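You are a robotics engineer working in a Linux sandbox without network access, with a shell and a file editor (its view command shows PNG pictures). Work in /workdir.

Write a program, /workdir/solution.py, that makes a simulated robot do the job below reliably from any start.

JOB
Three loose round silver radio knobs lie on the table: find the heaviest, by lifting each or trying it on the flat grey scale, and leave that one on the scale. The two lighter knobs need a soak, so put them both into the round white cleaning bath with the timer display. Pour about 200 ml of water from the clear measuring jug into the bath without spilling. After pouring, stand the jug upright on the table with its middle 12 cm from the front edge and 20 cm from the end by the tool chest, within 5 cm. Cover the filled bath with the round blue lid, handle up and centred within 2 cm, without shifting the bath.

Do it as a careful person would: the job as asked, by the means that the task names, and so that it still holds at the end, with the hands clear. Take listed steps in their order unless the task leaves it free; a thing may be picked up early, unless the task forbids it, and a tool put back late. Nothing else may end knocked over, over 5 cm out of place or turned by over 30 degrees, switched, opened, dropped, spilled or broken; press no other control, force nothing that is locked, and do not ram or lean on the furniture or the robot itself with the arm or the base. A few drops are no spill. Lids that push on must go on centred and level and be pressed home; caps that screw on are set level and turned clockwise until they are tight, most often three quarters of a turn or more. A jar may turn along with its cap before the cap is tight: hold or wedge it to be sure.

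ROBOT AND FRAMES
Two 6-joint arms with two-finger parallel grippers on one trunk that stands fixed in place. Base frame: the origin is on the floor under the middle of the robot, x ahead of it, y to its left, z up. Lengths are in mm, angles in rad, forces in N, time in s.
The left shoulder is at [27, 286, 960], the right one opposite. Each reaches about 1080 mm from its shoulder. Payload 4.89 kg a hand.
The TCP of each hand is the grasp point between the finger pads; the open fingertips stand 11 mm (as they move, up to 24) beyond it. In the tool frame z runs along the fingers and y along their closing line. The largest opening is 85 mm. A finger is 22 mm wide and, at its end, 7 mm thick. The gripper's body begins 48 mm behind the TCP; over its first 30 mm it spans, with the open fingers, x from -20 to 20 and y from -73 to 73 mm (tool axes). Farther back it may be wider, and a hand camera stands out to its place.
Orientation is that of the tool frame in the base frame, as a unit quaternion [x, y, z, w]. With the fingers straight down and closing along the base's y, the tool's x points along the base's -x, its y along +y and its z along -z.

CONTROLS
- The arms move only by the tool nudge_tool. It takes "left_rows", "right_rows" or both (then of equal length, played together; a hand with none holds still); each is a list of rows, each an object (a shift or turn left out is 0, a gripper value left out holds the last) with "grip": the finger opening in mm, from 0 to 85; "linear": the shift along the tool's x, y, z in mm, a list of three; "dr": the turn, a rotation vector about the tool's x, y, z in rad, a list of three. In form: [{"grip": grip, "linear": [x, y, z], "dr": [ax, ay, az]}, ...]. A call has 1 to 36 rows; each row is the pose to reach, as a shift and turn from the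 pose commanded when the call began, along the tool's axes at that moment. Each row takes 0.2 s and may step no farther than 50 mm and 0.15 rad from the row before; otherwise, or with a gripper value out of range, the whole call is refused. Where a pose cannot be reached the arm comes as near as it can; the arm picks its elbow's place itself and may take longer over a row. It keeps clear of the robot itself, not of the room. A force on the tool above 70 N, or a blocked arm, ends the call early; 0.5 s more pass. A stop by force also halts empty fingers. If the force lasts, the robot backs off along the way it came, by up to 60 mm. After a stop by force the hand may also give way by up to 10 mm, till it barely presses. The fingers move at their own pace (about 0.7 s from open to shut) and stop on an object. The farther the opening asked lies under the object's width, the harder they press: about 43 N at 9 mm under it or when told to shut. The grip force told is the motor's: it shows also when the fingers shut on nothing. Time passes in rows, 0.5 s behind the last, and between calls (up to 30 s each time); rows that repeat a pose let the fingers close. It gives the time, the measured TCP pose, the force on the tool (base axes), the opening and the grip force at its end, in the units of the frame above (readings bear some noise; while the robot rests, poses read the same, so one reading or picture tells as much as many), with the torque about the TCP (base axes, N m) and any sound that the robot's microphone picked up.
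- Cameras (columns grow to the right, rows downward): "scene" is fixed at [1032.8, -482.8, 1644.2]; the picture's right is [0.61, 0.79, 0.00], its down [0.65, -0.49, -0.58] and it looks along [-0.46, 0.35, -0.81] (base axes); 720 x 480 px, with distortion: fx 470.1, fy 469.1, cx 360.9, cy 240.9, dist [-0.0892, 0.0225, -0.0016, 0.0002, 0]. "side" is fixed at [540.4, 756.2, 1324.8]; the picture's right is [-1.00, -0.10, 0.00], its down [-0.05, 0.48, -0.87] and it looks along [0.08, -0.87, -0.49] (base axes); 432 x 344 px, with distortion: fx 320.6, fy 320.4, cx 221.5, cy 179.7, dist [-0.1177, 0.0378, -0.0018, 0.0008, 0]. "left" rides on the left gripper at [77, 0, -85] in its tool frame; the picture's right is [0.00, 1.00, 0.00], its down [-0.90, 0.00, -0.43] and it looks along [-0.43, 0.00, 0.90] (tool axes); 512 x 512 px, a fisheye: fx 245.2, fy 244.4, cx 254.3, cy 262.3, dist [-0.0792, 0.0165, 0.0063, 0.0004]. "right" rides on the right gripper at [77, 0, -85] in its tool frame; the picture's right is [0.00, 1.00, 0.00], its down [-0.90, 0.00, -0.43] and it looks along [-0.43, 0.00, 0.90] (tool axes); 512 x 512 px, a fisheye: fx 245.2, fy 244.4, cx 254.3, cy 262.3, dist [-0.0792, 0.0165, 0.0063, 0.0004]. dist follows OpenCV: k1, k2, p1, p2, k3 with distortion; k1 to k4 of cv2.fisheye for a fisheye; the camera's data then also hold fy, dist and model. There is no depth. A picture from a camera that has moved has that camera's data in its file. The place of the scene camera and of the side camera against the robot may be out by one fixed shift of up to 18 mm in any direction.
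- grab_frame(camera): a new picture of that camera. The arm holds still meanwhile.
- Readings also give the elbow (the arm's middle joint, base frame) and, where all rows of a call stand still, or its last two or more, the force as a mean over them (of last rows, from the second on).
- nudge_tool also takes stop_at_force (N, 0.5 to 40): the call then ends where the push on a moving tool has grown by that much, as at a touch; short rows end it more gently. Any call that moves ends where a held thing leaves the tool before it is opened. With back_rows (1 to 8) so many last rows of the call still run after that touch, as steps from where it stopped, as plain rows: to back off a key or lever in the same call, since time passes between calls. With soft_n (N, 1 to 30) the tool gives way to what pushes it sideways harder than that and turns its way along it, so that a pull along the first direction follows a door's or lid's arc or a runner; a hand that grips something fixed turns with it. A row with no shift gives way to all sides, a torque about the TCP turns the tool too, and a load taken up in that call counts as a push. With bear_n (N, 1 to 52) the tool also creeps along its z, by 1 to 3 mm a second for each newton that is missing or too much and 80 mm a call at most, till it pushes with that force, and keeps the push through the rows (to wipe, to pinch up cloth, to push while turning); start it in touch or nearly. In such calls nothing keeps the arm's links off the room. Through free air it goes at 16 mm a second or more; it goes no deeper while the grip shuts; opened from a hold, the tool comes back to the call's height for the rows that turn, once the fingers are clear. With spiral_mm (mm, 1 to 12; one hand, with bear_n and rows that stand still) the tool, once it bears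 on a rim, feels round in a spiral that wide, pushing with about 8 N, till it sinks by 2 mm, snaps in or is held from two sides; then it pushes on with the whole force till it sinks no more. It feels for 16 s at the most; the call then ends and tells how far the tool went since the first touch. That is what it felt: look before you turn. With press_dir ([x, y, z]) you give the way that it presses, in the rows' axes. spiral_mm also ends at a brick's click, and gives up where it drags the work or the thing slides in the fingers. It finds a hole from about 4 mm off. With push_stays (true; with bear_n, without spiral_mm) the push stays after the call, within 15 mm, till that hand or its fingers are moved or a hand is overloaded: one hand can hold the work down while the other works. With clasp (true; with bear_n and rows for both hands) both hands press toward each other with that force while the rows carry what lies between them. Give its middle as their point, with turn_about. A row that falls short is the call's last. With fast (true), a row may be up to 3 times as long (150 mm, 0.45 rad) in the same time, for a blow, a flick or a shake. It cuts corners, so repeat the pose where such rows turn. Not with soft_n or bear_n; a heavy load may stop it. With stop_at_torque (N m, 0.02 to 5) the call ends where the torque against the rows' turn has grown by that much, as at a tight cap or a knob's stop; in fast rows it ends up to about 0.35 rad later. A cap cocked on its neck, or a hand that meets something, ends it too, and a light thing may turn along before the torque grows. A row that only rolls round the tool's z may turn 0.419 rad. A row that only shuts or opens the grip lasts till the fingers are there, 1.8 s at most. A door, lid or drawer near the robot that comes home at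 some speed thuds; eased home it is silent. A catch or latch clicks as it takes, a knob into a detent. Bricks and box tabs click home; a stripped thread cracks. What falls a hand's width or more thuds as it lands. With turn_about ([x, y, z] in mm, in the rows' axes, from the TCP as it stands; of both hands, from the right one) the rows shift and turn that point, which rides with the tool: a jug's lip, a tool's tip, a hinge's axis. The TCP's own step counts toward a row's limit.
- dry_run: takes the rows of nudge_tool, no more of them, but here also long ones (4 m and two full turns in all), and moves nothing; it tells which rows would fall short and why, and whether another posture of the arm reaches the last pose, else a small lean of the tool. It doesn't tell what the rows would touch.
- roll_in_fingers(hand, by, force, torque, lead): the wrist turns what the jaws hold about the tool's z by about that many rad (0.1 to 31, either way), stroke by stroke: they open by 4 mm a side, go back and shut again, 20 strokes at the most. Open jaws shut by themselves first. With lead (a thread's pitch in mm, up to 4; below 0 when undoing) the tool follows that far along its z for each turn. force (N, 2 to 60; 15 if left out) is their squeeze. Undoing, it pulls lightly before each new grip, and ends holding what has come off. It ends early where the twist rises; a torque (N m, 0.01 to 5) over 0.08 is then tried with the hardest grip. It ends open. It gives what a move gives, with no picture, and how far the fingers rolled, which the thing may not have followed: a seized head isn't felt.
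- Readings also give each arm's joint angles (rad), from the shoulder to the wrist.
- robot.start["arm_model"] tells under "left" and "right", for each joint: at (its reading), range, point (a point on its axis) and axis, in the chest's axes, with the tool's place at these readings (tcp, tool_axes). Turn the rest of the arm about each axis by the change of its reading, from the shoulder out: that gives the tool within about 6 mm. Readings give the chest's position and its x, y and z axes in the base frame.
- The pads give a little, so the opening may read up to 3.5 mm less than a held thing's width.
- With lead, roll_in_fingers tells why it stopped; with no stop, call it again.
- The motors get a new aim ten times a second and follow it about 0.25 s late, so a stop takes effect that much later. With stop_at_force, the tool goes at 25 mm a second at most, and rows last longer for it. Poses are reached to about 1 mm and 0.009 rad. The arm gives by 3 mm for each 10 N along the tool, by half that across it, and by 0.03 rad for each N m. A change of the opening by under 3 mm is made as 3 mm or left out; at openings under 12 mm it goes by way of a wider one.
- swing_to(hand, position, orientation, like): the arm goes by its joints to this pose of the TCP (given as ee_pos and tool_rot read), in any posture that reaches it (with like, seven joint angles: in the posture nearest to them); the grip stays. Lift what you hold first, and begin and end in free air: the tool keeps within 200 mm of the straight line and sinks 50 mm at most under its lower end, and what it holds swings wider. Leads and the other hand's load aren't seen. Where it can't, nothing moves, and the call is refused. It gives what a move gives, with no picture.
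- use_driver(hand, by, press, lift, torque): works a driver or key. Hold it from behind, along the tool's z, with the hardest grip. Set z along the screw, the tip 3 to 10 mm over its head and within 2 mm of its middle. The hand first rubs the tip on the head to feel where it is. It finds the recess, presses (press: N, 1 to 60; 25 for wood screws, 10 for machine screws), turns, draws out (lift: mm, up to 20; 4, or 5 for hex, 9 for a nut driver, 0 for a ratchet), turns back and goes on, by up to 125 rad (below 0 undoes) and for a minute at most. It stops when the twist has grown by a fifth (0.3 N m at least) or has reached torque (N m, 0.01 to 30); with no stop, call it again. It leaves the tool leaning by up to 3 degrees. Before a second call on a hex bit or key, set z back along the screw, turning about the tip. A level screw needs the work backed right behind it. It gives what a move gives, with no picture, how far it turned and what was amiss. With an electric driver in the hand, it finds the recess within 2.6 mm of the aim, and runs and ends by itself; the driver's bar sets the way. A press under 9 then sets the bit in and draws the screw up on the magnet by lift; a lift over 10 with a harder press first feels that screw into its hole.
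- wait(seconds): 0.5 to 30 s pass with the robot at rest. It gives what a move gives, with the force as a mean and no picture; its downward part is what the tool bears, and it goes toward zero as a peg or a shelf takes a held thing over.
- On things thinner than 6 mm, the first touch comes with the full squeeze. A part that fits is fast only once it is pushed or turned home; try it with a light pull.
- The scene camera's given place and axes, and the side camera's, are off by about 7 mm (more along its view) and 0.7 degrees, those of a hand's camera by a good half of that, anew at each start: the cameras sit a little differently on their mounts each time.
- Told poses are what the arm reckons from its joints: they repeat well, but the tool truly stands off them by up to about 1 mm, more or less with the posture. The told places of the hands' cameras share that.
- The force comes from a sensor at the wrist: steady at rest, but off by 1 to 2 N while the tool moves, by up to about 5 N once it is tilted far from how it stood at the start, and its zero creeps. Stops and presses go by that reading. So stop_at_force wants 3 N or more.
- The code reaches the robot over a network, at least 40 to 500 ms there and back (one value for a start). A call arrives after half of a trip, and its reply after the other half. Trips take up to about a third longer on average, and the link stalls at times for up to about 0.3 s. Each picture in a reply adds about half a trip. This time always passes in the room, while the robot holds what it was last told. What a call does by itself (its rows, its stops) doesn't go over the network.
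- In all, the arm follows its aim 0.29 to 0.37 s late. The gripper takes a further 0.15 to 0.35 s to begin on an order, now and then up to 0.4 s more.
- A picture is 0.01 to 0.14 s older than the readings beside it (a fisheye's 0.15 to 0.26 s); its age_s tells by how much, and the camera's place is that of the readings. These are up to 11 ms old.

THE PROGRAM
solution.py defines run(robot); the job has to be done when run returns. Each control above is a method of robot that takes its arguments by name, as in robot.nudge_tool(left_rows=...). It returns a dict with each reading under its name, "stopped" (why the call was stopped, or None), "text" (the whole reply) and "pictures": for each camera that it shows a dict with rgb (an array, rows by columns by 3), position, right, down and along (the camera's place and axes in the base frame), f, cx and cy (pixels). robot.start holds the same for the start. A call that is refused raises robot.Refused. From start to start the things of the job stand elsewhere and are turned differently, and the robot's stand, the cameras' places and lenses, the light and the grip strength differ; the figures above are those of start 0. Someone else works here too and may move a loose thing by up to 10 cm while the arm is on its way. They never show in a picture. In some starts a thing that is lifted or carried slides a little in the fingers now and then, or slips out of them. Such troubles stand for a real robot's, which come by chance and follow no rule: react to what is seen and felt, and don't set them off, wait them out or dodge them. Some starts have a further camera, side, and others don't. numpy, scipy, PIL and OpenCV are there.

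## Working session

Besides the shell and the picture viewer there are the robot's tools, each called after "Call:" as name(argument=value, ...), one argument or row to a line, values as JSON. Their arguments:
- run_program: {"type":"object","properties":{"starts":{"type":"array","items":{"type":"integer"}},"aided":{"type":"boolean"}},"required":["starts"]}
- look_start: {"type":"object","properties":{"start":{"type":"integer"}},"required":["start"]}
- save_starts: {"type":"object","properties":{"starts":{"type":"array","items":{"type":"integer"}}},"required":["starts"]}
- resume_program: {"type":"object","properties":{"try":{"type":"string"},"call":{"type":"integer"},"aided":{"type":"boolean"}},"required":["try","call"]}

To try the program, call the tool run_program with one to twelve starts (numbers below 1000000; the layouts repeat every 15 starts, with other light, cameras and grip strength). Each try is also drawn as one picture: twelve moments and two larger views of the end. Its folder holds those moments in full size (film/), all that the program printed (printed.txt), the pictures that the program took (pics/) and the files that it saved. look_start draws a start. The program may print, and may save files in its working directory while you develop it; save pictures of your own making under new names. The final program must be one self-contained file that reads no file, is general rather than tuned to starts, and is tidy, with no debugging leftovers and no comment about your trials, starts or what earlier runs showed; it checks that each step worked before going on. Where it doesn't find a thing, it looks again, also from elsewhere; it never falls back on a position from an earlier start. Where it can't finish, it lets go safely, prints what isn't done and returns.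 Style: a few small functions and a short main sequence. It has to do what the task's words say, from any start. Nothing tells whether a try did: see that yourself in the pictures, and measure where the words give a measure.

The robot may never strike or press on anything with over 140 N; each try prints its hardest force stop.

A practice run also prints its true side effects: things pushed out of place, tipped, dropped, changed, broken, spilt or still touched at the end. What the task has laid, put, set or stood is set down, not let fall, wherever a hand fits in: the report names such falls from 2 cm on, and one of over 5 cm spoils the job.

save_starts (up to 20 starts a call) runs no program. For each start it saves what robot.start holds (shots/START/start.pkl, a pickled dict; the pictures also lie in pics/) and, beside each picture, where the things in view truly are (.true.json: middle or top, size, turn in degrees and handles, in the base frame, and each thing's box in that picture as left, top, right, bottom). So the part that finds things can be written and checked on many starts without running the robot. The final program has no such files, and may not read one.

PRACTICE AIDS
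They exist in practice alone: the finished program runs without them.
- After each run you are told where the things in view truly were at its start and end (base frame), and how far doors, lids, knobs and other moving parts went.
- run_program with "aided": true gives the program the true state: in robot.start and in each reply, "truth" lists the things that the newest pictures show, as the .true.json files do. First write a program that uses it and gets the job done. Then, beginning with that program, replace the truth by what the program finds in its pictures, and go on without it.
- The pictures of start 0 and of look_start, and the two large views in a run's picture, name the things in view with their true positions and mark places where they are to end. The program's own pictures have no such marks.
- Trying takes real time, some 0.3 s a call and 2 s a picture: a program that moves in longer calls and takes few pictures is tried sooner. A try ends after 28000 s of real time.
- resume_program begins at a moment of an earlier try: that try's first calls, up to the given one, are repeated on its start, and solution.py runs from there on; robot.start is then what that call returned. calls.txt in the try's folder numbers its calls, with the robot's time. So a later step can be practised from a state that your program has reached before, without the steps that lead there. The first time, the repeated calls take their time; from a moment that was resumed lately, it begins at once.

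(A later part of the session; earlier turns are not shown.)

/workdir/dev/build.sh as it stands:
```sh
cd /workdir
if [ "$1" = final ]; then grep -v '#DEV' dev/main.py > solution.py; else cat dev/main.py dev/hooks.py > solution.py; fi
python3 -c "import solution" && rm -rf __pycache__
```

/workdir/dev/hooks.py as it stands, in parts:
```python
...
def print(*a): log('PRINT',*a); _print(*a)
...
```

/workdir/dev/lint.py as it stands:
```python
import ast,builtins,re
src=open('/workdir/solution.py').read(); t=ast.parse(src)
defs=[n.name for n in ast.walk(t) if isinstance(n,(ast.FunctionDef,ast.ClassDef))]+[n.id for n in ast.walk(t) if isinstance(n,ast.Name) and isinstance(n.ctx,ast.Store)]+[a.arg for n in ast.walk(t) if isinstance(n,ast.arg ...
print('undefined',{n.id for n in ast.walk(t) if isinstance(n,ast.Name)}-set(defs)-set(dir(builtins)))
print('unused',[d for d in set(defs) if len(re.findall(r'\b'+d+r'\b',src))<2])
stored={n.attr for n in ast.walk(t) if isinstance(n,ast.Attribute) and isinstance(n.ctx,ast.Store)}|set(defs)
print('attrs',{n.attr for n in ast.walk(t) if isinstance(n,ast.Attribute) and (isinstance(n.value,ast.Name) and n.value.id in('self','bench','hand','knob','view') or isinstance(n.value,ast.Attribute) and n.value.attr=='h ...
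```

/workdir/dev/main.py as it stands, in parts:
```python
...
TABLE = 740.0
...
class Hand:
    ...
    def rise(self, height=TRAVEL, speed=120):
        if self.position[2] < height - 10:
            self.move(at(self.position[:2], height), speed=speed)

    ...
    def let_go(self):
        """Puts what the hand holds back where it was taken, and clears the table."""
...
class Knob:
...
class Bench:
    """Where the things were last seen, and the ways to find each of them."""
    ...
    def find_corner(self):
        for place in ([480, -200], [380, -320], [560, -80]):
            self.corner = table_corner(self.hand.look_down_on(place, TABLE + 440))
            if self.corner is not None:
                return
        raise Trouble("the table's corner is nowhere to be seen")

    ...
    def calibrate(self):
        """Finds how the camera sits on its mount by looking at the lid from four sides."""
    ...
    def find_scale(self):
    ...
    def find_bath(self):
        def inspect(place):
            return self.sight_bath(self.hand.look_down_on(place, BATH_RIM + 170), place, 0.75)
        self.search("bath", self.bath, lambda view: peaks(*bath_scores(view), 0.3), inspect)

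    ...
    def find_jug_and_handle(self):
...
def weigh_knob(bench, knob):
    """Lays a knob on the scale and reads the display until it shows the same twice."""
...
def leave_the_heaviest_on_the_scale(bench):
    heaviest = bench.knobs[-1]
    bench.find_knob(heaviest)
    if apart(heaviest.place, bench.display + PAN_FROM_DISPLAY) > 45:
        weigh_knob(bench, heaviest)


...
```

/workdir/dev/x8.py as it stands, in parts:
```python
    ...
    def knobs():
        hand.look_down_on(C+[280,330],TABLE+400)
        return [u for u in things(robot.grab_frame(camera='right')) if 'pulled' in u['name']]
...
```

Call:
run_program(
  starts=[2014],
)

```text
start 2014: the program ran to its end; ended at 635 s after 299 calls; force stops 0; side effects: none; picture: runs/034_start2014/film.png
truly, at the start (base frame, mm): pulled tuning knob middle [688.0, 53.0, 749.0], turned 173.0 degrees; parts scale pan top [513.0, 220.0, 758.0], turned -90.0 degrees; pulled tone knob middle [691.0, -34.0, 749.0], turned 31.0 degrees; ultrasonic bath middle [872.0, -196.0, 800.0], turned -7.0 degrees; pulled tone knob middle [655.0, -105.0, 749.0], turned -14.0 degrees; water jug middle [444.0, -271.0, 812.0], turned 86.0 degrees; table end top [480.0, -180.0, 740.0], turned -90.0 degrees; bath lid middle [523.0, 22.0, 756.0], turned -94.0 degrees; parts scale middle [495.0, 220.0, 749.0], turned -90.0 degrees; sponge middle [620.0, -270.0, 756.0]; parts scale tare button middle [409.0, 165.0, 759.0], slid to -0.0 (shut 0.0, open 2.0); sorting tray middle [678.0, 215.0, 750.0], turned -90.0 degrees
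truly, at the end (base frame, mm): pulled tuning knob middle [511.0, 218.0, 767.0], turned 144.0 degrees; parts scale pan top [513.0, 220.0, 758.0], turned -90.0 degrees; pulled tone knob middle [889.0, -179.0, 804.0], turned 46.0 degrees; ultrasonic bath middle [872.0, -196.0, 800.0], turned -7.0 degrees; pulled tone knob middle [857.0, -190.0, 804.0], turned 3.0 degrees; water jug middle [505.0, -168.0, 812.0], turned 2.0 degrees; table end top [480.0, -180.0, 740.0], turned -90.0 degrees; bath lid middle [874.0, -183.0, 871.0], turned -90.0 degrees; sponge middle [620.0, -270.0, 756.0]; tuner circuit board middle [780.0, 25.0, 749.0], turned -82.0 degrees
truly, parts that move: parts scale tare button slides from 0 (shut) to 2 (open) mm: -0 at the start, -0 to -0 on the way, -0 at the end; bath start button slides from 0 (shut) to 2 (open) mm: -0 at the start, -0 to -0 on the way, -0 at the end; soldering station heat knob turns from 0 (shut) to 270 (open) degrees: 0 at the start, 0 to 0 on the way, 0 at the end; dial cord pulley turns from 0 (shut) to 360 (open) degrees: 0 at the start, 0 to 0 on the way, 0 at the end; soldering station power button slides from 0 (shut) to 2 (open) mm: -0 at the start, -0 to -0 on the way, -0 at the end; dial cord pulley turns from 0 (shut) to 360 (open) degrees: 0 at the start, 0 to 0 on the way, 0 at the end; dial cord pulley turns from 0 (shut) to 360 (open) degrees: -0 at the start, -0 to -0 on the way, -0 at the end; dial cord pulley turns from 0 (shut) to 360 (open) degrees: -0 at the start, -0 to -0 on the way, -0 at the end
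weigh_knob: the held thing slipped out; trying again
The 29 mm knob weighs 14 g
The 29 mm knob weighs 14 g
The 41 mm knob weighs 30 g
191 ml poured
carry_lid: the held thing slipped out; trying again
```

```bash
cd /workdir && cat > dev/x10.py <<'E'

def run(robot):
    hand=Hand(robot,'right')
    with suppress(Slip): hand.let_go()
    bench=Bench(hand)
    bench.find_corner(); bench.calibrate(); bench.find_scale(); bench.find_bath(); bench.find_jug_and_handle()
    bench.knobs=[Knob(np.array([692.,-34]),14.5),Knob(np.array([655.,-105]),14.5)]
    big=Knob(np.array([544.4,189.7]),20.5,fallen=True); bench.knobs.append(big)
    weigh_knob(bench,big)
    leave_the_heaviest_on_the_scale(bench)
    print(big.place)
    hand.rise(TABLE+350)
E
cat dev/main.py dev/x10.py dev/hooks.py > solution.py
```

```text
(no output)
```

Call:
resume_program(
  try="033_start2014",
  call=134,
)

```text
start 2014: the program ran to its end; ended at 424 s after 80 calls; force stops 0; side effects: none; picture: runs/035_start2014/film.png
truly, at the start (base frame, mm): pulled tuning knob middle [688.0, 53.0, 749.0], turned 173.0 degrees; parts scale pan top [513.0, 220.0, 758.0], turned -90.0 degrees; pulled tone knob middle [691.0, -34.0, 749.0], turned 31.0 degrees; ultrasonic bath middle [872.0, -196.0, 800.0], turned -7.0 degrees; pulled tone knob middle [655.0, -105.0, 749.0], turned -14.0 degrees; water jug middle [444.0, -271.0, 812.0], turned 86.0 degrees; table end top [480.0, -180.0, 740.0], turned -90.0 degrees; bath lid middle [523.0, 22.0, 756.0], turned -94.0 degrees; parts scale middle [495.0, 220.0, 749.0], turned -90.0 degrees; sponge middle [620.0, -270.0, 756.0]; parts scale tare button middle [409.0, 165.0, 759.0], slid to -0.0 (shut 0.0, open 2.0); sorting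 tray middle [678.0, 215.0, 750.0], turned -90.0 degrees
truly, at the end (base frame, mm): pulled tuning knob middle [509.0, 213.0, 777.0], turned -76.0 degrees; parts scale pan top [513.0, 220.0, 758.0], turned -90.0 degrees; pulled tone knob middle [692.0, -34.0, 749.0], turned 29.0 degrees; ultrasonic bath middle [872.0, -196.0, 800.0], turned -7.0 degrees; pulled tone knob middle [655.0, -105.0, 749.0], turned -14.0 degrees; water jug middle [444.0, -271.0, 812.0], turned 86.0 degrees; table end top [480.0, -180.0, 740.0], turned -90.0 degrees; bath lid middle [523.0, 22.0, 756.0], turned -94.0 degrees; parts scale middle [495.0, 220.0, 749.0], turned -90.0 degrees; sorting tray middle [678.0, 215.0, 750.0], turned -90.0 degrees; parts scale tare button middle [409.0, 165.0, 759.0], slid to -0.0 (shut 0.0, open 2.0); three pulley bracket middle [655.0, 462.0, 753.0], turned -90.0 degrees; tuner circuit board middle [780.0, 25.0, 749.0], turned -82.0 degrees
truly, parts that move: parts scale tare button slides from 0 (shut) to 2 (open) mm: -0 at the start, -0 to -0 on the way, -0 at the end; bath start button slides from 0 (shut) to 2 (open) mm: -0 at the start, -0 to -0 on the way, -0 at the end; soldering station heat knob turns from 0 (shut) to 270 (open) degrees: 0 at the start, 0 to 0 on the way, 0 at the end; dial cord pulley turns from 0 (shut) to 360 (open) degrees: 0 at the start, 0 to 0 on the way, 0 at the end; soldering station power button slides from 0 (shut) to 2 (open) mm: -0 at the start, -0 to -0 on the way, -0 at the end; dial cord pulley turns from 0 (shut) to 360 (open) degrees: 0 at the start, 0 to 0 on the way, 0 at the end; dial cord pulley turns from 0 (shut) to 360 (open) degrees: -0 at the start, -0 to -0 on the way, -0 at the end; dial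 cord pulley turns from 0 (shut) to 360 (open) degrees: -0 at the start, -0 to -0 on the way, -0 at the end
The 41 mm knob weighs 30 g
[509.78843753 210.0825199 ]
```

```bash
cd /workdir && cat > dev/x11.py <<'E'

def run(robot):
    def show(tag,r): print(tag,r['time'],r['right_ee_pos'],'w',r['right_gripper_width'],'gf',r['right_grasp_force'],r['right_ft_force'],(r.get('stopped') or '')[:70],[(u['centre'],u.get('tilt')) for u in (r.get('truth') or []) if 'tuning' in u['name']])
    show('start',robot.start)
    for _ in range(5):
        show('rise',robot.nudge_tool(right_rows=[{'linear':[0,0,-10]},{'linear':[0,0,-20]}]))
E
cat dev/main.py dev/x11.py dev/hooks.py > solution.py
```

```text
(no output)
```

Call:
resume_program(
  try="033_start2014",
  call=134,
  aided=true,
)

```text
start 2014: the program ran to its end; ended at 267 s after 5 calls; force stops 0; side effects: none; picture: runs/036_start2014/film.png
truly, at the start (base frame, mm): pulled tuning knob middle [688.0, 53.0, 749.0], turned 173.0 degrees; parts scale pan top [513.0, 220.0, 758.0], turned -90.0 degrees; pulled tone knob middle [691.0, -34.0, 749.0], turned 31.0 degrees; ultrasonic bath middle [872.0, -196.0, 800.0], turned -7.0 degrees; pulled tone knob middle [655.0, -105.0, 749.0], turned -14.0 degrees; water jug middle [444.0, -271.0, 812.0], turned 86.0 degrees; table end top [480.0, -180.0, 740.0], turned -90.0 degrees; bath lid middle [523.0, 22.0, 756.0], turned -94.0 degrees; parts scale middle [495.0, 220.0, 749.0], turned -90.0 degrees; sponge middle [620.0, -270.0, 756.0]; parts scale tare button middle [409.0, 165.0, 759.0], slid to -0.0 (shut 0.0, open 2.0); sorting tray middle [678.0, 215.0, 750.0], turned -90.0 degrees
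truly, at the end (base frame, mm): pulled tuning knob middle [554.0, 182.0, 777.0], turned -52.0 degrees; parts scale pan top [513.0, 220.0, 758.0], turned -90.0 degrees; pulled tone knob middle [692.0, -34.0, 749.0], turned 29.0 degrees; ultrasonic bath middle [872.0, -196.0, 800.0], turned -7.0 degrees; pulled tone knob middle [655.0, -105.0, 749.0], turned -14.0 degrees; water jug middle [444.0, -271.0, 812.0], turned 86.0 degrees; table end top [480.0, -180.0, 740.0], turned -90.0 degrees; bath lid middle [523.0, 22.0, 756.0], turned -94.0 degrees; parts scale middle [495.0, 220.0, 749.0], turned -90.0 degrees; parts scale tare button middle [409.0, 165.0, 759.0], slid to -0.0 (shut 0.0, open 2.0); sorting tray middle [678.0, 215.0, 750.0], turned -90.0 degrees; tuner circuit board middle [780.0, 25.0, 749.0], turned -82.0 degrees; dial cord pulley middle [647.0, 465.0, 756.0], turned to 0.0 degrees (shut 0.0, open 360.0); three pulley bracket middle [655.0, 462.0, 753.0], turned -90.0 degrees; snapped dial cord middle [697.0, 504.0, 751.0]; soldering iron rest middle [890.0, 120.0, 766.0], turned -10.0 degrees
truly, parts that move: parts scale tare button slides from 0 (shut) to 2 (open) mm: -0 at the start, -0 to -0 on the way, -0 at the end; dial cord pulley turns from 0 (shut) to 360 (open) degrees: 0 at the start, 0 to 0 on the way, 0 at the end
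start 261.1 [544.5, 189.8, 820.4] w 0.0 gf 10.7 [-0.8, 0.0, 2.2] stopped in row 7 (right hand): the held thing left the tool; the comma [([557.0, 191.0, 777.0], 96)]
rise 262.2 [544.6, 188.9, 838.0] w 0.0 gf 15.7 [0.2, 0.5, 0.2] stopped in row 2 (right hand): the held thing left the tool; the comma [([554.0, 183.0, 777.0], 96)]
rise 263.4 [544.5, 189.0, 858.4] w 0.0 gf 16.0 [0.8, 0.2, -0.9]  [([554.0, 182.0, 777.0], 96)]
rise 264.7 [544.4, 189.0, 878.2] w 0.0 gf 15.4 [0.2, 0.2, -1.4]  [([554.0, 182.0, 777.0], 96)]
rise 265.9 [544.5, 188.8, 898.3] w 0.0 gf 16.2 [0.1, 0.9, -0.7]  [([554.0, 182.0, 777.0], 96)]
rise 267.2 [544.5, 188.9, 918.4] w 0.0 gf 16.3 [1.2, -0.8, -0.5]  [([554.0, 182.0, 777.0], 96)]
```

```bash
cd /workdir && sh dev/build.sh final && python3 dev/lint.py; awk 'length>120' solution.py; grep -n 'log(\|note(\|open(\|pickle\|truth\|DEV' solution.py; wc -l solution.py; cp solution.py dev/final_037.py
```

```text
undefined set()
unused ['run']
attrs set()
153:        return np.log(seen + 10)
965 solution.py
```

Call:
run_program(
  starts=[3012,3013,3014,3015,3016,3017,3018,3019,3020,3021,3022,3023],
)

```text
start 3012: the program ran to its end; ended at 557 s after 254 calls; force stops 0; side effects: none; picture: runs/037_start3012/film.png
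truly, at the start (base frame, mm): pulled tuning knob middle [629.0, 19.0, 749.0], turned -168.0 degrees; parts scale pan top [463.0, 220.0, 758.0], turned -90.0 degrees; pulled tone knob middle [625.0, -80.0, 749.0], turned -78.0 degrees; ultrasonic bath middle [813.0, -162.0, 800.0], turned -23.0 degrees; pulled tone knob middle [608.0, -145.0, 749.0], turned -66.0 degrees; water jug middle [393.0, -218.0, 812.0], turned 74.0 degrees; table end top [430.0, -180.0, 740.0], turned -90.0 degrees; bath lid middle [430.0, 20.0, 756.0], turned -90.0 degrees; sponge middle [570.0, -270.0, 756.0]; parts scale middle [445.0, 220.0, 749.0], turned -90.0 degrees; sorting tray middle [628.0, 215.0, 750.0], turned -90.0 degrees; parts scale tare button middle [359.0, 165.0, 759.0], slid to -0.0 (shut 0.0, open 2.0)
truly, at the end (base frame, mm): pulled tuning knob middle [461.0, 221.0, 767.0], turned -169.0 degrees; parts scale pan top [463.0, 220.0, 758.0], turned -90.0 degrees; pulled tone knob middle [836.0, -145.0, 804.0], turned -37.0 degrees; ultrasonic bath middle [813.0, -162.0, 800.0], turned -23.0 degrees; pulled tone knob middle [802.0, -157.0, 804.0], turned -45.0 degrees; water jug middle [456.0, -168.0, 812.0], turned 2.0 degrees; table end top [430.0, -180.0, 740.0], turned -90.0 degrees; bath lid middle [818.0, -151.0, 871.0], turned -90.0 degrees; sponge middle [570.0, -270.0, 756.0]; dial cord pulley middle [597.0, 465.0, 756.0], turned to 0.0 degrees (shut 0.0, open 360.0); tuner circuit board middle [730.0, 25.0, 749.0], turned -82.0 degrees; three pulley bracket middle [605.0, 462.0, 753.0], turned -90.0 degrees; dial cord pulley middle [607.0, 483.0, 744.0], turned to -0.0 degrees (shut 0.0, open 360.0)
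truly, parts that move: parts scale tare button slides from 0 (shut) to 2 (open) mm: -0 at the start, -0 to -0 on the way, -0 at the end; dial cord pulley turns from 0 (shut) to 360 (open) degrees: 0 at the start, 0 to 0 on the way, 0 at the end; dial cord pulley turns from 0 (shut) to 360 (open) degrees: -0 at the start, -0 to -0 on the way, -0 at the end; dial cord pulley turns from 0 (shut) to 360 (open) degrees: 0 at the start, 0 to 0 on the way, 0 at the end; soldering station heat knob turns from 0 (shut) to 270 (open) degrees: 0 at the start, 0 to 0 on the way, 0 at the end; soldering station power button slides from 0 (shut) to 2 (open) mm: -0 at the start, -0 to -0 on the way, -0 at the end; dial cord pulley turns from 0 (shut) to 360 (open) degrees: -0 at the start, -0 to -0 on the way, -0 at the end; bath start button slides from 0 (shut) to 2 (open) mm: -0 at the start, -0 to -0 on the way, -0 at the end
weigh_knob: the fingers shut to 0 mm; trying again
The 29 mm knob weighs 14 g
The 29 mm knob weighs 14 g
The 41 mm knob weighs 30 g
195 ml poured

start 3013: the program ran to its end; ended at 542 s after 254 calls; force stops 0; side effects: none; picture: runs/037_start3013/film.png
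truly, at the start (base frame, mm): pulled tuning knob middle [672.0, 49.0, 749.0], turned 52.0 degrees; parts scale pan top [513.0, 220.0, 758.0], turned -90.0 degrees; pulled tone knob middle [692.0, -66.0, 749.0], turned 122.0 degrees; ultrasonic bath middle [800.0, -224.0, 800.0], turned -71.0 degrees; pulled tone knob middle [565.0, -112.0, 749.0], turned -61.0 degrees; water jug middle [450.0, -254.0, 812.0], turned -11.0 degrees; table end top [480.0, -180.0, 740.0], turned -90.0 degrees; bath lid middle [480.0, 20.0, 756.0], turned -90.0 degrees; parts scale middle [495.0, 220.0, 749.0], turned -90.0 degrees; parts scale tare button middle [409.0, 165.0, 759.0], slid to -0.0 (shut 0.0, open 2.0); sorting tray middle [678.0, 215.0, 750.0], turned -90.0 degrees; sponge middle [620.0, -270.0, 756.0]; tuner circuit board middle [780.0, 25.0, 749.0], turned -82.0 degrees
truly, at the end (base frame, mm): pulled tuning knob middle [511.0, 219.0, 767.0], turned 51.0 degrees; parts scale pan top [513.0, 220.0, 758.0], turned -90.0 degrees; pulled tone knob middle [827.0, -216.0, 804.0], turned 156.0 degrees; ultrasonic bath middle [800.0, -224.0, 800.0], turned -71.0 degrees; pulled tone knob middle [794.0, -224.0, 804.0], turned -47.0 degrees; water jug middle [502.0, -170.0, 812.0], turned 0.0 degrees; table end top [480.0, -180.0, 740.0], turned -90.0 degrees; bath lid middle [812.0, -220.0, 871.0], turned -90.0 degrees; sponge middle [620.0, -270.0, 756.0]; bath start button middle [723.0, -287.0, 774.0], slid to -0.0 (shut 0.0, open 2.0); tuner circuit board middle [780.0, 25.0, 749.0], turned -82.0 degrees
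truly, parts that move: parts scale tare button slides from 0 (shut) to 2 (open) mm: -0 at the start, -0 to -0 on the way, -0 at the end; bath start button slides from 0 (shut) to 2 (open) mm: -0 at the start, -0 to -0 on the way, -0 at the end; dial cord pulley turns from 0 (shut) to 360 (open) degrees: 0 at the start, 0 to 0 on the way, 0 at the end; soldering station power button slides from 0 (shut) to 2 (open) mm: -0 at the start, -0 to -0 on the way, -0 at the end; soldering station heat knob turns from 0 (shut) to 270 (open) degrees: 0 at the start, 0 to 0 on the way, 0 at the end; dial cord pulley turns from 0 (shut) to 360 (open) degrees: 0 at the start, 0 to 0 on the way, 0 at the end; dial cord pulley turns from 0 (shut) to 360 (open) degrees: -0 at the start, -0 to -0 on the way, -0 at the end; dial cord pulley turns from 0 (shut) to 360 (open) degrees: -0 at the start, -0 to -0 on the way, -0 at the end
weigh_knob: the fingers shut to 0 mm; trying again
The 29 mm knob weighs 14 g
The 29 mm knob weighs 14 g
The 41 mm knob weighs 30 g
194 ml poured

start 3014: the program ran to its end; ended at 638 s after 297 calls; force stops 0; side effects: none; picture: runs/037_start3014/film.png
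truly, at the start (base frame, mm): pulled tuning knob middle [677.0, 5.0, 749.0], turned -156.0 degrees; parts scale pan top [513.0, 170.0, 758.0], turned -90.0 degrees; pulled tone knob middle [688.0, -173.0, 749.0], turned -80.0 degrees; ultrasonic bath middle [854.0, -230.0, 800.0], turned -168.0 degrees; pulled tone knob middle [571.0, -223.0, 749.0], turned 34.0 degrees; water jug middle [460.0, -305.0, 812.0], turned -90.0 degrees; table end top [480.0, -230.0, 740.0], turned -90.0 degrees; bath lid middle [480.0, -30.0, 756.0], turned -90.0 degrees; parts scale middle [495.0, 170.0, 749.0], turned -90.0 degrees; parts scale tare button middle [409.0, 115.0, 759.0], slid to -0.0 (shut 0.0, open 2.0); sorting tray middle [678.0, 165.0, 750.0], turned -90.0 degrees; sponge middle [620.0, -320.0, 756.0]; tuner circuit board middle [780.0, -25.0, 749.0], turned -82.0 degrees
truly, at the end (base frame, mm): pulled tuning knob middle [510.0, 170.0, 767.0], turned -154.0 degrees; parts scale pan top [513.0, 170.0, 758.0], turned -90.0 degrees; pulled tone knob middle [873.0, -238.0, 804.0], turned -55.0 degrees; ultrasonic bath middle [854.0, -230.0, 800.0], turned -168.0 degrees; pulled tone knob middle [839.0, -246.0, 804.0], turned 158.0 degrees; water jug middle [508.0, -223.0, 812.0], turned -1.0 degrees; table end top [480.0, -230.0, 740.0], turned -90.0 degrees; bath lid middle [855.0, -242.0, 871.0], turned -90.0 degrees; sponge middle [620.0, -320.0, 756.0]; bath start button middle [799.0, -147.0, 774.0], slid to -0.0 (shut 0.0, open 2.0); tuner circuit board middle [780.0, -25.0, 749.0], turned -82.0 degrees
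truly, parts that move: parts scale tare button slides from 0 (shut) to 2 (open) mm: -0 at the start, -0 to -0 on the way, -0 at the end; bath start button slides from 0 (shut) to 2 (open) mm: -0 at the start, -0 to -0 on the way, -0 at the end; dial cord pulley turns from 0 (shut) to 360 (open) degrees: 0 at the start, 0 to 0 on the way, 0 at the end; soldering station heat knob turns from 0 (shut) to 270 (open) degrees: 0 at the start, 0 to 0 on the way, 0 at the end; soldering station power button slides from 0 (shut) to 2 (open) mm: -0 at the start, -0 to -0 on the way, -0 at the end; dial cord pulley turns from 0 (shut) to 360 (open) degrees: 0 at the start, 0 to 0 on the way, 0 at the end; dial cord pulley turns from 0 (shut) to 360 (open) degrees: -0 at the start, -0 to -0 on the way, -0 at the end; dial cord pulley turns from 0 (shut) to 360 (open) degrees: -0 at the start, -0 to -0 on the way, -0 at the end
The 29 mm knob weighs 14 g
The 29 mm knob weighs 14 g
The 41 mm knob weighs 30 g
soak_knob: the held thing slipped out; trying again
soak_knob: the held thing slipped out; trying again
198 ml poured

start 3015: the program ran to its end; ended at 592 s after 259 calls; force stops 0; side effects: none; picture: runs/037_start3015/film.png
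truly, at the start (base frame, mm): pulled tuning knob middle [671.0, 38.0, 749.0], turned -180.0 degrees; parts scale pan top [513.0, 220.0, 758.0], turned -90.0 degrees; pulled tone knob middle [620.0, -46.0, 749.0], turned 174.0 degrees; ultrasonic bath middle [892.0, -140.0, 800.0], turned -180.0 degrees; pulled tone knob middle [603.0, -150.0, 749.0], turned 22.0 degrees; water jug middle [469.0, -279.0, 812.0], turned -87.0 degrees; table end top [480.0, -180.0, 740.0], turned -90.0 degrees; bath lid middle [478.0, 31.0, 756.0], turned -94.0 degrees; parts scale tare button middle [409.0, 165.0, 759.0], slid to -0.0 (shut 0.0, open 2.0); parts scale middle [495.0, 220.0, 749.0], turned -90.0 degrees; sponge middle [620.0, -270.0, 756.0]
truly, at the end (base frame, mm): pulled tuning knob middle [508.0, 221.0, 767.0], turned -179.0 degrees; parts scale pan top [513.0, 220.0, 758.0], turned -90.0 degrees; pulled tone knob middle [909.0, -145.0, 804.0], turned -171.0 degrees; ultrasonic bath middle [892.0, -140.0, 800.0], turned -180.0 degrees; pulled tone knob middle [876.0, -156.0, 804.0], turned 49.0 degrees; water jug middle [504.0, -167.0, 812.0], turned 0.0 degrees; table end top [480.0, -180.0, 740.0], turned -90.0 degrees; bath lid middle [892.0, -152.0, 871.0], turned -94.0 degrees; sponge middle [620.0, -270.0, 756.0]; tuner circuit board middle [780.0, 25.0, 749.0], turned -82.0 degrees; bath start button middle [857.0, -47.0, 774.0], slid to -0.0 (shut 0.0, open 2.0)
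truly, parts that move: parts scale tare button slides from 0 (shut) to 2 (open) mm: -0 at the start, -0 to -0 on the way, -0 at the end; bath start button slides from 0 (shut) to 2 (open) mm: -0 at the start, -0 to -0 on the way, -0 at the end; dial cord pulley turns from 0 (shut) to 360 (open) degrees: 0 at the start, 0 to 0 on the way, 0 at the end; soldering station heat knob turns from 0 (shut) to 270 (open) degrees: 0 at the start, 0 to 0 on the way, 0 at the end; soldering station power button slides from 0 (shut) to 2 (open) mm: -0 at the start, -0 to -0 on the way, -0 at the end; dial cord pulley turns from 0 (shut) to 360 (open) degrees: 0 at the start, 0 to 0 on the way, 0 at the end; dial cord pulley turns from 0 (shut) to 360 (open) degrees: -0 at the start, -0 to -0 on the way, -0 at the end; dial cord pulley turns from 0 (shut) to 360 (open) degrees: -0 at the start, -0 to -0 on the way, -0 at the end
The 29 mm knob weighs 14 g
return_knob: the fingers shut to 0 mm; trying again
The 29 mm knob weighs 14 g
The 41 mm knob weighs 30 g
191 ml poured

start 3016: the program ran to its end; ended at 546 s after 248 calls; force stops 0; side effects: none; picture: runs/037_start3016/film.png
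truly, at the start (base frame, mm): pulled tuning knob middle [696.0, 16.0, 749.0], turned 162.0 degrees; parts scale pan top [513.0, 220.0, 758.0], turned -90.0 degrees; pulled tone knob middle [791.0, -67.0, 749.0], turned -44.0 degrees; ultrasonic bath middle [930.0, -186.0, 800.0], turned -90.0 degrees; pulled tone knob middle [604.0, -135.0, 749.0], turned -53.0 degrees; water jug middle [439.0, -225.0, 812.0], turned 14.0 degrees; table end top [480.0, -180.0, 740.0], turned -90.0 degrees; bath lid middle [500.0, 28.0, 756.0], turned 3.0 degrees; parts scale middle [495.0, 220.0, 749.0], turned -90.0 degrees; parts scale tare button middle [409.0, 165.0, 759.0], slid to -0.0 (shut 0.0, open 2.0); sorting tray middle [678.0, 215.0, 750.0], turned -90.0 degrees; sponge middle [620.0, -270.0, 756.0]
truly, at the end (base frame, mm): pulled tuning knob middle [510.0, 219.0, 767.0], turned 162.0 degrees; parts scale pan top [513.0, 220.0, 758.0], turned -90.0 degrees; pulled tone knob middle [963.0, -182.0, 804.0], turned 23.0 degrees; ultrasonic bath middle [930.0, -186.0, 800.0], turned -90.0 degrees; pulled tone knob middle [927.0, -191.0, 804.0], turned -29.0 degrees; water jug middle [506.0, -170.0, 812.0], turned 1.0 degrees; table end top [480.0, -180.0, 740.0], turned -90.0 degrees; bath lid middle [941.0, -186.0, 871.0], turned 3.0 degrees; sponge middle [620.0, -270.0, 756.0]; bath start button middle [837.0, -221.0, 774.0], slid to -0.0 (shut 0.0, open 2.0); tuner circuit board middle [780.0, 25.0, 749.0], turned -82.0 degrees
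truly, parts that move: parts scale tare button slides from 0 (shut) to 2 (open) mm: -0 at the start, -0 to -0 on the way, -0 at the end; bath start button slides from 0 (shut) to 2 (open) mm: -0 at the start, -0 to -0 on the way, -0 at the end; soldering station heat knob turns from 0 (shut) to 270 (open) degrees: 0 at the start, 0 to 0 on the way, 0 at the end; dial cord pulley turns from 0 (shut) to 360 (open) degrees: 0 at the start, 0 to 0 on the way, 0 at the end; soldering station power button slides from 0 (shut) to 2 (open) mm: -0 at the start, -0 to -0 on the way, -0 at the end; dial cord pulley turns from 0 (shut) to 360 (open) degrees: 0 at the start, 0 to 0 on the way, 0 at the end; dial cord pulley turns from 0 (shut) to 360 (open) degrees: -0 at the start, -0 to -0 on the way, -0 at the end; dial cord pulley turns from 0 (shut) to 360 (open) degrees: -0 at the start, -0 to -0 on the way, -0 at the end
The 29 mm knob weighs 14 g
The 29 mm knob weighs 14 g
The 41 mm knob weighs 30 g
188 ml poured

start 3017: the program ran to its end; ended at 679 s after 261 calls; force stops 0; side effects: none; picture: runs/037_start3017/film.png
truly, at the start (base frame, mm): pulled tuning knob middle [676.0, 116.0, 749.0], turned 69.0 degrees; parts scale pan top [513.0, 270.0, 758.0], turned -90.0 degrees; pulled tone knob middle [653.0, 12.0, 749.0], turned 116.0 degrees; ultrasonic bath middle [902.0, -97.0, 800.0], turned -101.0 degrees; pulled tone knob middle [613.0, -104.0, 749.0], turned 142.0 degrees; water jug middle [477.0, -188.0, 812.0], turned 106.0 degrees; table end top [480.0, -130.0, 740.0], turned -90.0 degrees; bath lid middle [480.0, 70.0, 756.0], turned -90.0 degrees; parts scale middle [495.0, 270.0, 749.0], turned -90.0 degrees; parts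 scale tare button middle [409.0, 215.0, 759.0], slid to -0.0 (shut 0.0, open 2.0); sorting tray middle [678.0, 265.0, 750.0], turned -90.0 degrees; sponge middle [620.0, -220.0, 756.0]
truly, at the end (base frame, mm): pulled tuning knob middle [511.0, 269.0, 767.0], turned 139.0 degrees; parts scale pan top [513.0, 270.0, 758.0], turned -90.0 degrees; pulled tone knob middle [935.0, -91.0, 804.0], turned 137.0 degrees; ultrasonic bath middle [902.0, -97.0, 800.0], turned -101.0 degrees; pulled tone knob middle [898.0, -105.0, 804.0], turned -159.0 degrees; water jug middle [503.0, -118.0, 812.0], turned 2.0 degrees; table end top [480.0, -130.0, 740.0], turned -90.0 degrees; bath lid middle [913.0, -99.0, 871.0], turned -90.0 degrees; sponge middle [620.0, -220.0, 756.0]; tuner circuit board middle [780.0, 75.0, 749.0], turned -82.0 degrees; dial cord pulley middle [647.0, 515.0, 756.0], turned to 0.0 degrees (shut 0.0, open 360.0)
truly, parts that move: parts scale tare button slides from 0 (shut) to 2 (open) mm: -0 at the start, -0 to -0 on the way, -0 at the end; dial cord pulley turns from 0 (shut) to 360 (open) degrees: 0 at the start, 0 to 0 on the way, 0 at the end; bath start button slides from 0 (shut) to 2 (open) mm: -0 at the start, -0 to -0 on the way, -0 at the end; dial cord pulley turns from 0 (shut) to 360 (open) degrees: 0 at the start, 0 to 0 on the way, 0 at the end; dial cord pulley turns from 0 (shut) to 360 (open) degrees: -0 at the start, -0 to -0 on the way, -0 at the end; soldering station heat knob turns from 0 (shut) to 270 (open) degrees: 0 at the start, 0 to 0 on the way, 0 at the end; soldering station power button slides from 0 (shut) to 2 (open) mm: -0 at the start, -0 to -0 on the way, -0 at the end; dial cord pulley turns from 0 (shut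) to 360 (open) degrees: -0 at the start, -0 to -0 on the way, -0 at the end
The 29 mm knob weighs 14 g
return_knob: the fingers shut to 0 mm; trying again
The 29 mm knob weighs 14 g
The 41 mm knob weighs 30 g
196 ml poured

start 3018: the program ran to its end; ended at 510 s after 242 calls; force stops 0; side effects: none; picture: runs/037_start3018/film.png
truly, at the start (base frame, mm): pulled tuning knob middle [648.0, -7.0, 749.0], turned 59.0 degrees; parts scale pan top [463.0, 170.0, 758.0], turned -90.0 degrees; pulled tone knob middle [612.0, -84.0, 749.0], turned -65.0 degrees; ultrasonic bath middle [791.0, -331.0, 800.0], turned -20.0 degrees; pulled tone knob middle [579.0, -224.0, 749.0], turned 38.0 degrees; water jug middle [364.0, -272.0, 812.0], turned -88.0 degrees; table end top [430.0, -230.0, 740.0], turned -90.0 degrees; bath lid middle [447.0, -18.0, 756.0], turned -82.0 degrees; sponge middle [570.0, -320.0, 756.0]; parts scale tare button middle [359.0, 115.0, 759.0], slid to -0.0 (shut 0.0, open 2.0); parts scale middle [445.0, 170.0, 749.0], turned -90.0 degrees; sorting tray middle [628.0, 165.0, 750.0], turned -90.0 degrees
truly, at the end (base frame, mm): pulled tuning knob middle [460.0, 169.0, 767.0], turned 59.0 degrees; parts scale pan top [463.0, 170.0, 758.0], turned -90.0 degrees; pulled tone knob middle [814.0, -317.0, 804.0], turned -55.0 degrees; ultrasonic bath middle [791.0, -331.0, 800.0], turned -20.0 degrees; pulled tone knob middle [778.0, -323.0, 804.0], turned 47.0 degrees; water jug middle [456.0, -220.0, 812.0], turned -2.0 degrees; table end top [430.0, -230.0, 740.0], turned -90.0 degrees; bath lid middle [795.0, -320.0, 871.0], turned -82.0 degrees; sponge middle [570.0, -320.0, 756.0]; dial cord pulley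 middle [597.0, 415.0, 756.0], turned to 0.0 degrees (shut 0.0, open 360.0); tuner circuit board middle [730.0, -25.0, 749.0], turned -82.0 degrees
truly, parts that move: parts scale tare button slides from 0 (shut) to 2 (open) mm: -0 at the start, -0 to -0 on the way, -0 at the end; dial cord pulley turns from 0 (shut) to 360 (open) degrees: 0 at the start, 0 to 0 on the way, 0 at the end; soldering station heat knob turns from 0 (shut) to 270 (open) degrees: 0 at the start, 0 to 0 on the way, 0 at the end; soldering station power button slides from 0 (shut) to 2 (open) mm: -0 at the start, -0 to -0 on the way, -0 at the end; dial cord pulley turns from 0 (shut) to 360 (open) degrees: 0 at the start, 0 to 0 on the way, 0 at the end; dial cord pulley turns from 0 (shut) to 360 (open) degrees: -0 at the start, -0 to -0 on the way, -0 at the end; dial cord pulley turns from 0 (shut) to 360 (open) degrees: -0 at the start, -0 to -0 on the way, -0 at the end
The 29 mm knob weighs 14 g
The 29 mm knob weighs 14 g
The 41 mm knob weighs 30 g
201 ml poured

start 3019: the program ran to its end; ended at 569 s after 247 calls; force stops 0; side effects: none; picture: runs/037_start3019/film.png
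truly, at the start (base frame, mm): pulled tuning knob middle [688.0, 53.0, 749.0], turned 173.0 degrees; parts scale pan top [513.0, 220.0, 758.0], turned -90.0 degrees; pulled tone knob middle [691.0, -34.0, 749.0], turned 31.0 degrees; ultrasonic bath middle [872.0, -196.0, 800.0], turned -7.0 degrees; pulled tone knob middle [655.0, -105.0, 749.0], turned -14.0 degrees; water jug middle [444.0, -271.0, 812.0], turned 86.0 degrees; table end top [480.0, -180.0, 740.0], turned -90.0 degrees; bath lid middle [523.0, 22.0, 756.0], turned -94.0 degrees; sponge middle [620.0, -270.0, 756.0]; parts scale middle [495.0, 220.0, 749.0], turned -90.0 degrees; parts scale tare button middle [409.0, 165.0, 759.0], slid to -0.0 (shut 0.0, open 2.0); sorting tray middle [678.0, 215.0, 750.0], turned -90.0 degrees
truly, at the end (base frame, mm): pulled tuning knob middle [511.0, 221.0, 767.0], turned 173.0 degrees; parts scale pan top [513.0, 220.0, 758.0], turned -90.0 degrees; pulled tone knob middle [890.0, -177.0, 804.0], turned 44.0 degrees; ultrasonic bath middle [872.0, -196.0, 800.0], turned -7.0 degrees; pulled tone knob middle [856.0, -188.0, 804.0], turned 6.0 degrees; water jug middle [505.0, -165.0, 812.0], turned 1.0 degrees; table end top [480.0, -180.0, 740.0], turned -90.0 degrees; bath lid middle [874.0, -184.0, 871.0], turned -94.0 degrees; sponge middle [620.0, -270.0, 756.0]; tuner circuit board middle [780.0, 25.0, 749.0], turned -82.0 degrees
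truly, parts that move: parts scale tare button slides from 0 (shut) to 2 (open) mm: -0 at the start, -0 to -0 on the way, -0 at the end; bath start button slides from 0 (shut) to 2 (open) mm: -0 at the start, -0 to -0 on the way, -0 at the end; soldering station heat knob turns from 0 (shut) to 270 (open) degrees: 0 at the start, 0 to 0 on the way, 0 at the end; dial cord pulley turns from 0 (shut) to 360 (open) degrees: 0 at the start, 0 to 0 on the way, 0 at the end; soldering station power button slides from 0 (shut) to 2 (open) mm: -0 at the start, -0 to -0 on the way, -0 at the end; dial cord pulley turns from 0 (shut) to 360 (open) degrees: 0 at the start, 0 to 0 on the way, 0 at the end; dial cord pulley turns from 0 (shut) to 360 (open) degrees: -0 at the start, -0 to -0 on the way, -0 at the end; dial cord pulley turns from 0 (shut) to 360 (open) degrees: -0 at the start, -0 to -0 on the way, -0 at the end
The 29 mm knob weighs 14 g
The 29 mm knob weighs 14 g
The 41 mm knob weighs 30 g
204 ml poured

start 3020: the program ran to its end; ended at 502 s after 245 calls; force stops 0; side effects: none; picture: runs/037_start3020/film.png
truly, at the start (base frame, mm): pulled tuning knob middle [565.0, -50.0, 749.0], turned 148.0 degrees; parts scale pan top [463.0, 170.0, 758.0], turned -90.0 degrees; pulled tone knob middle [637.0, -169.0, 749.0], turned -155.0 degrees; ultrasonic bath middle [784.0, -308.0, 800.0], turned -153.0 degrees; pulled tone knob middle [523.0, -201.0, 749.0], turned -50.0 degrees; water jug middle [414.0, -340.0, 812.0], turned -169.0 degrees; table end top [430.0, -230.0, 740.0], turned -90.0 degrees; bath lid middle [430.0, -30.0, 756.0], turned -90.0 degrees; sorting tray middle [628.0, 165.0, 750.0], turned -90.0 degrees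; parts scale middle [445.0, 170.0, 749.0], turned -90.0 degrees; tuner circuit board middle [730.0, -25.0, 749.0], turned -82.0 degrees; parts scale tare button middle [359.0, 115.0, 759.0], slid to -0.0 (shut 0.0, open 2.0); sponge middle [570.0, -320.0, 756.0]; bath start button middle [710.0, -241.0, 774.0], slid to -0.0 (shut 0.0, open 2.0); soldering iron rest middle [840.0, 70.0, 766.0], turned -10.0 degrees
truly, at the end (base frame, mm): pulled tuning knob middle [461.0, 168.0, 767.0], turned 148.0 degrees; parts scale pan top [463.0, 170.0, 758.0], turned -90.0 degrees; pulled tone knob middle [806.0, -318.0, 804.0], turned -146.0 degrees; ultrasonic bath middle [784.0, -308.0, 800.0], turned -153.0 degrees; pulled tone knob middle [772.0, -322.0, 804.0], turned -21.0 degrees; water jug middle [455.0, -218.0, 812.0], turned -1.0 degrees; table end top [430.0, -230.0, 740.0], turned -90.0 degrees; bath lid middle [788.0, -318.0, 871.0], turned -87.0 degrees; sponge middle [570.0, -320.0, 756.0]; bath start button middle [710.0, -241.0, 774.0], slid to -0.0 (shut 0.0, open 2.0); dial cord pulley middle [597.0, 415.0, 756.0], turned to 0.0 degrees (shut 0.0, open 360.0); tuner circuit board middle [730.0, -25.0, 749.0], turned -82.0 degrees
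truly, parts that move: parts scale tare button slides from 0 (shut) to 2 (open) mm: -0 at the start, -0 to -0 on the way, -0 at the end; bath start button slides from 0 (shut) to 2 (open) mm: -0 at the start, -0 to -0 on the way, -0 at the end; dial cord pulley turns from 0 (shut) to 360 (open) degrees: 0 at the start, 0 to 0 on the way, 0 at the end; soldering station heat knob turns from 0 (shut) to 270 (open) degrees: 0 at the start, 0 to 0 on the way, 0 at the end; soldering station power button slides from 0 (shut) to 2 (open) mm: -0 at the start, -0 to -0 on the way, -0 at the end; dial cord pulley turns from 0 (shut) to 360 (open) degrees: 0 at the start, 0 to 0 on the way, 0 at the end; dial cord pulley turns from 0 (shut) to 360 (open) degrees: -0 at the start, -0 to -0 on the way, -0 at the end; dial cord pulley turns from 0 (shut) to 360 (open) degrees: -0 at the start, -0 to -0 on the way, -0 at the end
The 29 mm knob weighs 14 g
The 29 mm knob weighs 14 g
The 41 mm knob weighs 30 g
190 ml poured

start 3021: the program ran to its end; ended at 545 s after 242 calls; force stops 0; side effects: none; picture: runs/037_start3021/film.png
truly, at the start (base frame, mm): pulled tuning knob middle [639.0, 4.0, 749.0], turned 130.0 degrees; parts scale pan top [463.0, 170.0, 758.0], turned -90.0 degrees; pulled tone knob middle [585.0, -83.0, 749.0], turned -29.0 degrees; ultrasonic bath middle [764.0, -313.0, 800.0], turned -36.0 degrees; pulled tone knob middle [505.0, -145.0, 749.0], turned -5.0 degrees; water jug middle [410.0, -305.0, 812.0], turned -90.0 degrees; table end top [430.0, -230.0, 740.0], turned -90.0 degrees; bath lid middle [430.0, -30.0, 756.0], turned -90.0 degrees; sorting tray middle [628.0, 165.0, 750.0], turned -90.0 degrees; parts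 scale middle [445.0, 170.0, 749.0], turned -90.0 degrees; parts scale tare button middle [359.0, 115.0, 759.0], slid to -0.0 (shut 0.0, open 2.0); sponge middle [570.0, -320.0, 756.0]; bath start button middle [738.0, -408.0, 774.0], slid to -0.0 (shut 0.0, open 2.0); tuner circuit board middle [730.0, -25.0, 749.0], turned -82.0 degrees
truly, at the end (base frame, mm): pulled tuning knob middle [462.0, 170.0, 767.0], turned 131.0 degrees; parts scale pan top [463.0, 170.0, 758.0], turned -90.0 degrees; pulled tone knob middle [788.0, -299.0, 804.0], turned -18.0 degrees; ultrasonic bath middle [764.0, -313.0, 800.0], turned -36.0 degrees; pulled tone knob middle [755.0, -305.0, 804.0], turned 16.0 degrees; water jug middle [455.0, -219.0, 812.0], turned 2.0 degrees; table end top [430.0, -230.0, 740.0], turned -90.0 degrees; bath lid middle [771.0, -302.0, 871.0], turned -90.0 degrees; sponge middle [570.0, -320.0, 756.0]; bath start button middle [738.0, -408.0, 774.0], slid to -0.0 (shut 0.0, open 2.0); dial cord pulley middle [597.0, 415.0, 756.0], turned to 0.0 degrees (shut 0.0, open 360.0); tuner circuit board middle [730.0, -25.0, 749.0], turned -82.0 degrees
truly, parts that move: parts scale tare button slides from 0 (shut) to 2 (open) mm: -0 at the start, -0 to -0 on the way, -0 at the end; bath start button slides from 0 (shut) to 2 (open) mm: -0 at the start, -0 to -0 on the way, -0 at the end; dial cord pulley turns from 0 (shut) to 360 (open) degrees: 0 at the start, 0 to 0 on the way, 0 at the end; soldering station heat knob turns from 0 (shut) to 270 (open) degrees: 0 at the start, 0 to 0 on the way, 0 at the end; soldering station power button slides from 0 (shut) to 2 (open) mm: -0 at the start, -0 to -0 on the way, -0 at the end; dial cord pulley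 turns from 0 (shut) to 360 (open) degrees: 0 at the start, 0 to 0 on the way, 0 at the end; dial cord pulley turns from 0 (shut) to 360 (open) degrees: -0 at the start, -0 to -0 on the way, -0 at the end; dial cord pulley turns from 0 (shut) to 360 (open) degrees: -0 at the start, -0 to -0 on the way, -0 at the end
The 29 mm knob weighs 14 g
The 29 mm knob weighs 14 g
The 41 mm knob weighs 30 g
194 ml poured

start 3022: the program ran to its end; ended at 526 s after 260 calls; force stops 0; side effects: none; picture: runs/037_start3022/film.png
truly, at the start (base frame, mm): pulled tuning knob middle [634.0, -11.0, 749.0], turned -112.0 degrees; parts scale pan top [463.0, 220.0, 758.0], turned -90.0 degrees; pulled tone knob middle [657.0, -92.0, 749.0], turned 122.0 degrees; ultrasonic bath middle [829.0, -275.0, 800.0], turned -98.0 degrees; pulled tone knob middle [472.0, -115.0, 749.0], turned 56.0 degrees; water jug middle [415.0, -250.0, 812.0], turned 0.0 degrees; table end top [430.0, -180.0, 740.0], turned -90.0 degrees; bath lid middle [430.0, 20.0, 756.0], turned -90.0 degrees; sponge middle [570.0, -270.0, 756.0]; sorting tray middle [628.0, 215.0, 750.0], turned -90.0 degrees; parts scale middle [445.0, 220.0, 749.0], turned -90.0 degrees; parts scale tare button middle [359.0, 165.0, 759.0], slid to -0.0 (shut 0.0, open 2.0); tuner circuit board middle [730.0, 25.0, 749.0], turned -82.0 degrees
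truly, at the end (base frame, mm): pulled tuning knob middle [461.0, 219.0, 767.0], turned -116.0 degrees; parts scale pan top [463.0, 220.0, 758.0], turned -90.0 degrees; pulled tone knob middle [858.0, -274.0, 804.0], turned 130.0 degrees; ultrasonic bath middle [829.0, -275.0, 800.0], turned -98.0 degrees; pulled tone knob middle [826.0, -279.0, 804.0], turned 163.0 degrees; water jug middle [455.0, -166.0, 812.0], turned 2.0 degrees; table end top [430.0, -180.0, 740.0], turned -90.0 degrees; bath lid middle [841.0, -276.0, 871.0], turned -90.0 degrees; sponge middle [570.0, -270.0, 756.0]; dial cord pulley middle [597.0, 465.0, 756.0], turned to 0.0 degrees (shut 0.0, open 360.0); tuner circuit board middle [730.0, 25.0, 749.0], turned -82.0 degrees; three pulley bracket middle [605.0, 462.0, 753.0], turned -90.0 degrees
truly, parts that move: parts scale tare button slides from 0 (shut) to 2 (open) mm: -0 at the start, -0 to -0 on the way, -0 at the end; dial cord pulley turns from 0 (shut) to 360 (open) degrees: 0 at the start, 0 to 0 on the way, 0 at the end; bath start button slides from 0 (shut) to 2 (open) mm: -0 at the start, -0 to -0 on the way, -0 at the end; soldering station heat knob turns from 0 (shut) to 270 (open) degrees: 0 at the start, 0 to 0 on the way, 0 at the end; soldering station power button slides from 0 (shut) to 2 (open) mm: -0 at the start, -0 to -0 on the way, -0 at the end; dial cord pulley turns from 0 (shut) to 360 (open) degrees: 0 at the start, 0 to 0 on the way, 0 at the end; dial cord pulley turns from 0 (shut) to 360 (open) degrees: -0 at the start, -0 to -0 on the way, -0 at the end; dial cord pulley turns from 0 (shut) to 360 (open) degrees: -0 at the start, -0 to -0 on the way, -0 at the end
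The 29 mm knob weighs 14 g
The 29 mm knob weighs 14 g
weigh_knob: the fingers shut to 0 mm; trying again
The 41 mm knob weighs 30 g
197 ml poured

start 3023: the program ran to its end; ended at 506 s after 248 calls; force stops 0; side effects: none; picture: runs/037_start3023/film.png
truly, at the start (base frame, mm): pulled tuning knob middle [689.0, 30.0, 749.0], turned -39.0 degrees; parts scale pan top [513.0, 220.0, 758.0], turned -90.0 degrees; pulled tone knob middle [784.0, -103.0, 749.0], turned 178.0 degrees; ultrasonic bath middle [849.0, -273.0, 800.0], turned -116.0 degrees; pulled tone knob middle [605.0, -156.0, 749.0], turned -94.0 degrees; water jug middle [460.0, -255.0, 812.0], turned -90.0 degrees; table end top [480.0, -180.0, 740.0], turned -90.0 degrees; bath lid middle [480.0, 20.0, 756.0], turned -90.0 degrees; parts scale middle [495.0, 220.0, 749.0], turned -90.0 degrees; parts scale tare button middle [409.0, 165.0, 759.0], slid to -0.0 (shut 0.0, open 2.0); sorting tray middle [678.0, 215.0, 750.0], turned -90.0 degrees; sponge middle [620.0, -270.0, 756.0]
truly, at the end (base frame, mm): pulled tuning knob middle [511.0, 219.0, 767.0], turned -39.0 degrees; parts scale pan top [513.0, 220.0, 758.0], turned -90.0 degrees; pulled tone knob middle [877.0, -276.0, 804.0], turned -171.0 degrees; ultrasonic bath middle [849.0, -273.0, 800.0], turned -116.0 degrees; pulled tone knob middle [843.0, -281.0, 804.0], turned -34.0 degrees; water jug middle [507.0, -169.0, 812.0], turned -1.0 degrees; table end top [480.0, -180.0, 740.0], turned -90.0 degrees; bath lid middle [860.0, -278.0, 871.0], turned -90.0 degrees; sponge middle [620.0, -270.0, 756.0]; tuner circuit board middle [780.0, 25.0, 749.0], turned -82.0 degrees
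truly, parts that move: parts scale tare button slides from 0 (shut) to 2 (open) mm: -0 at the start, -0 to -0 on the way, -0 at the end; bath start button slides from 0 (shut) to 2 (open) mm: -0 at the start, -0 to -0 on the way, -0 at the end; dial cord pulley turns from 0 (shut) to 360 (open) degrees: 0 at the start, 0 to 0 on the way, 0 at the end; soldering station power button slides from 0 (shut) to 2 (open) mm: -0 at the start, -0 to -0 on the way, -0 at the end; soldering station heat knob turns from 0 (shut) to 270 (open) degrees: 0 at the start, 0 to 0 on the way, 0 at the end; dial cord pulley turns from 0 (shut) to 360 (open) degrees: 0 at the start, 0 to 0 on the way, 0 at the end; dial cord pulley turns from 0 (shut) to 360 (open) degrees: -0 at the start, -0 to -0 on the way, -0 at the end; dial cord pulley turns from 0 (shut) to 360 (open) degrees: -0 at the start, -0 to -0 on the way, -0 at the end
The 29 mm knob weighs 14 g
The 29 mm knob weighs 14 g
The 41 mm knob weighs 30 g
193 ml poured
```

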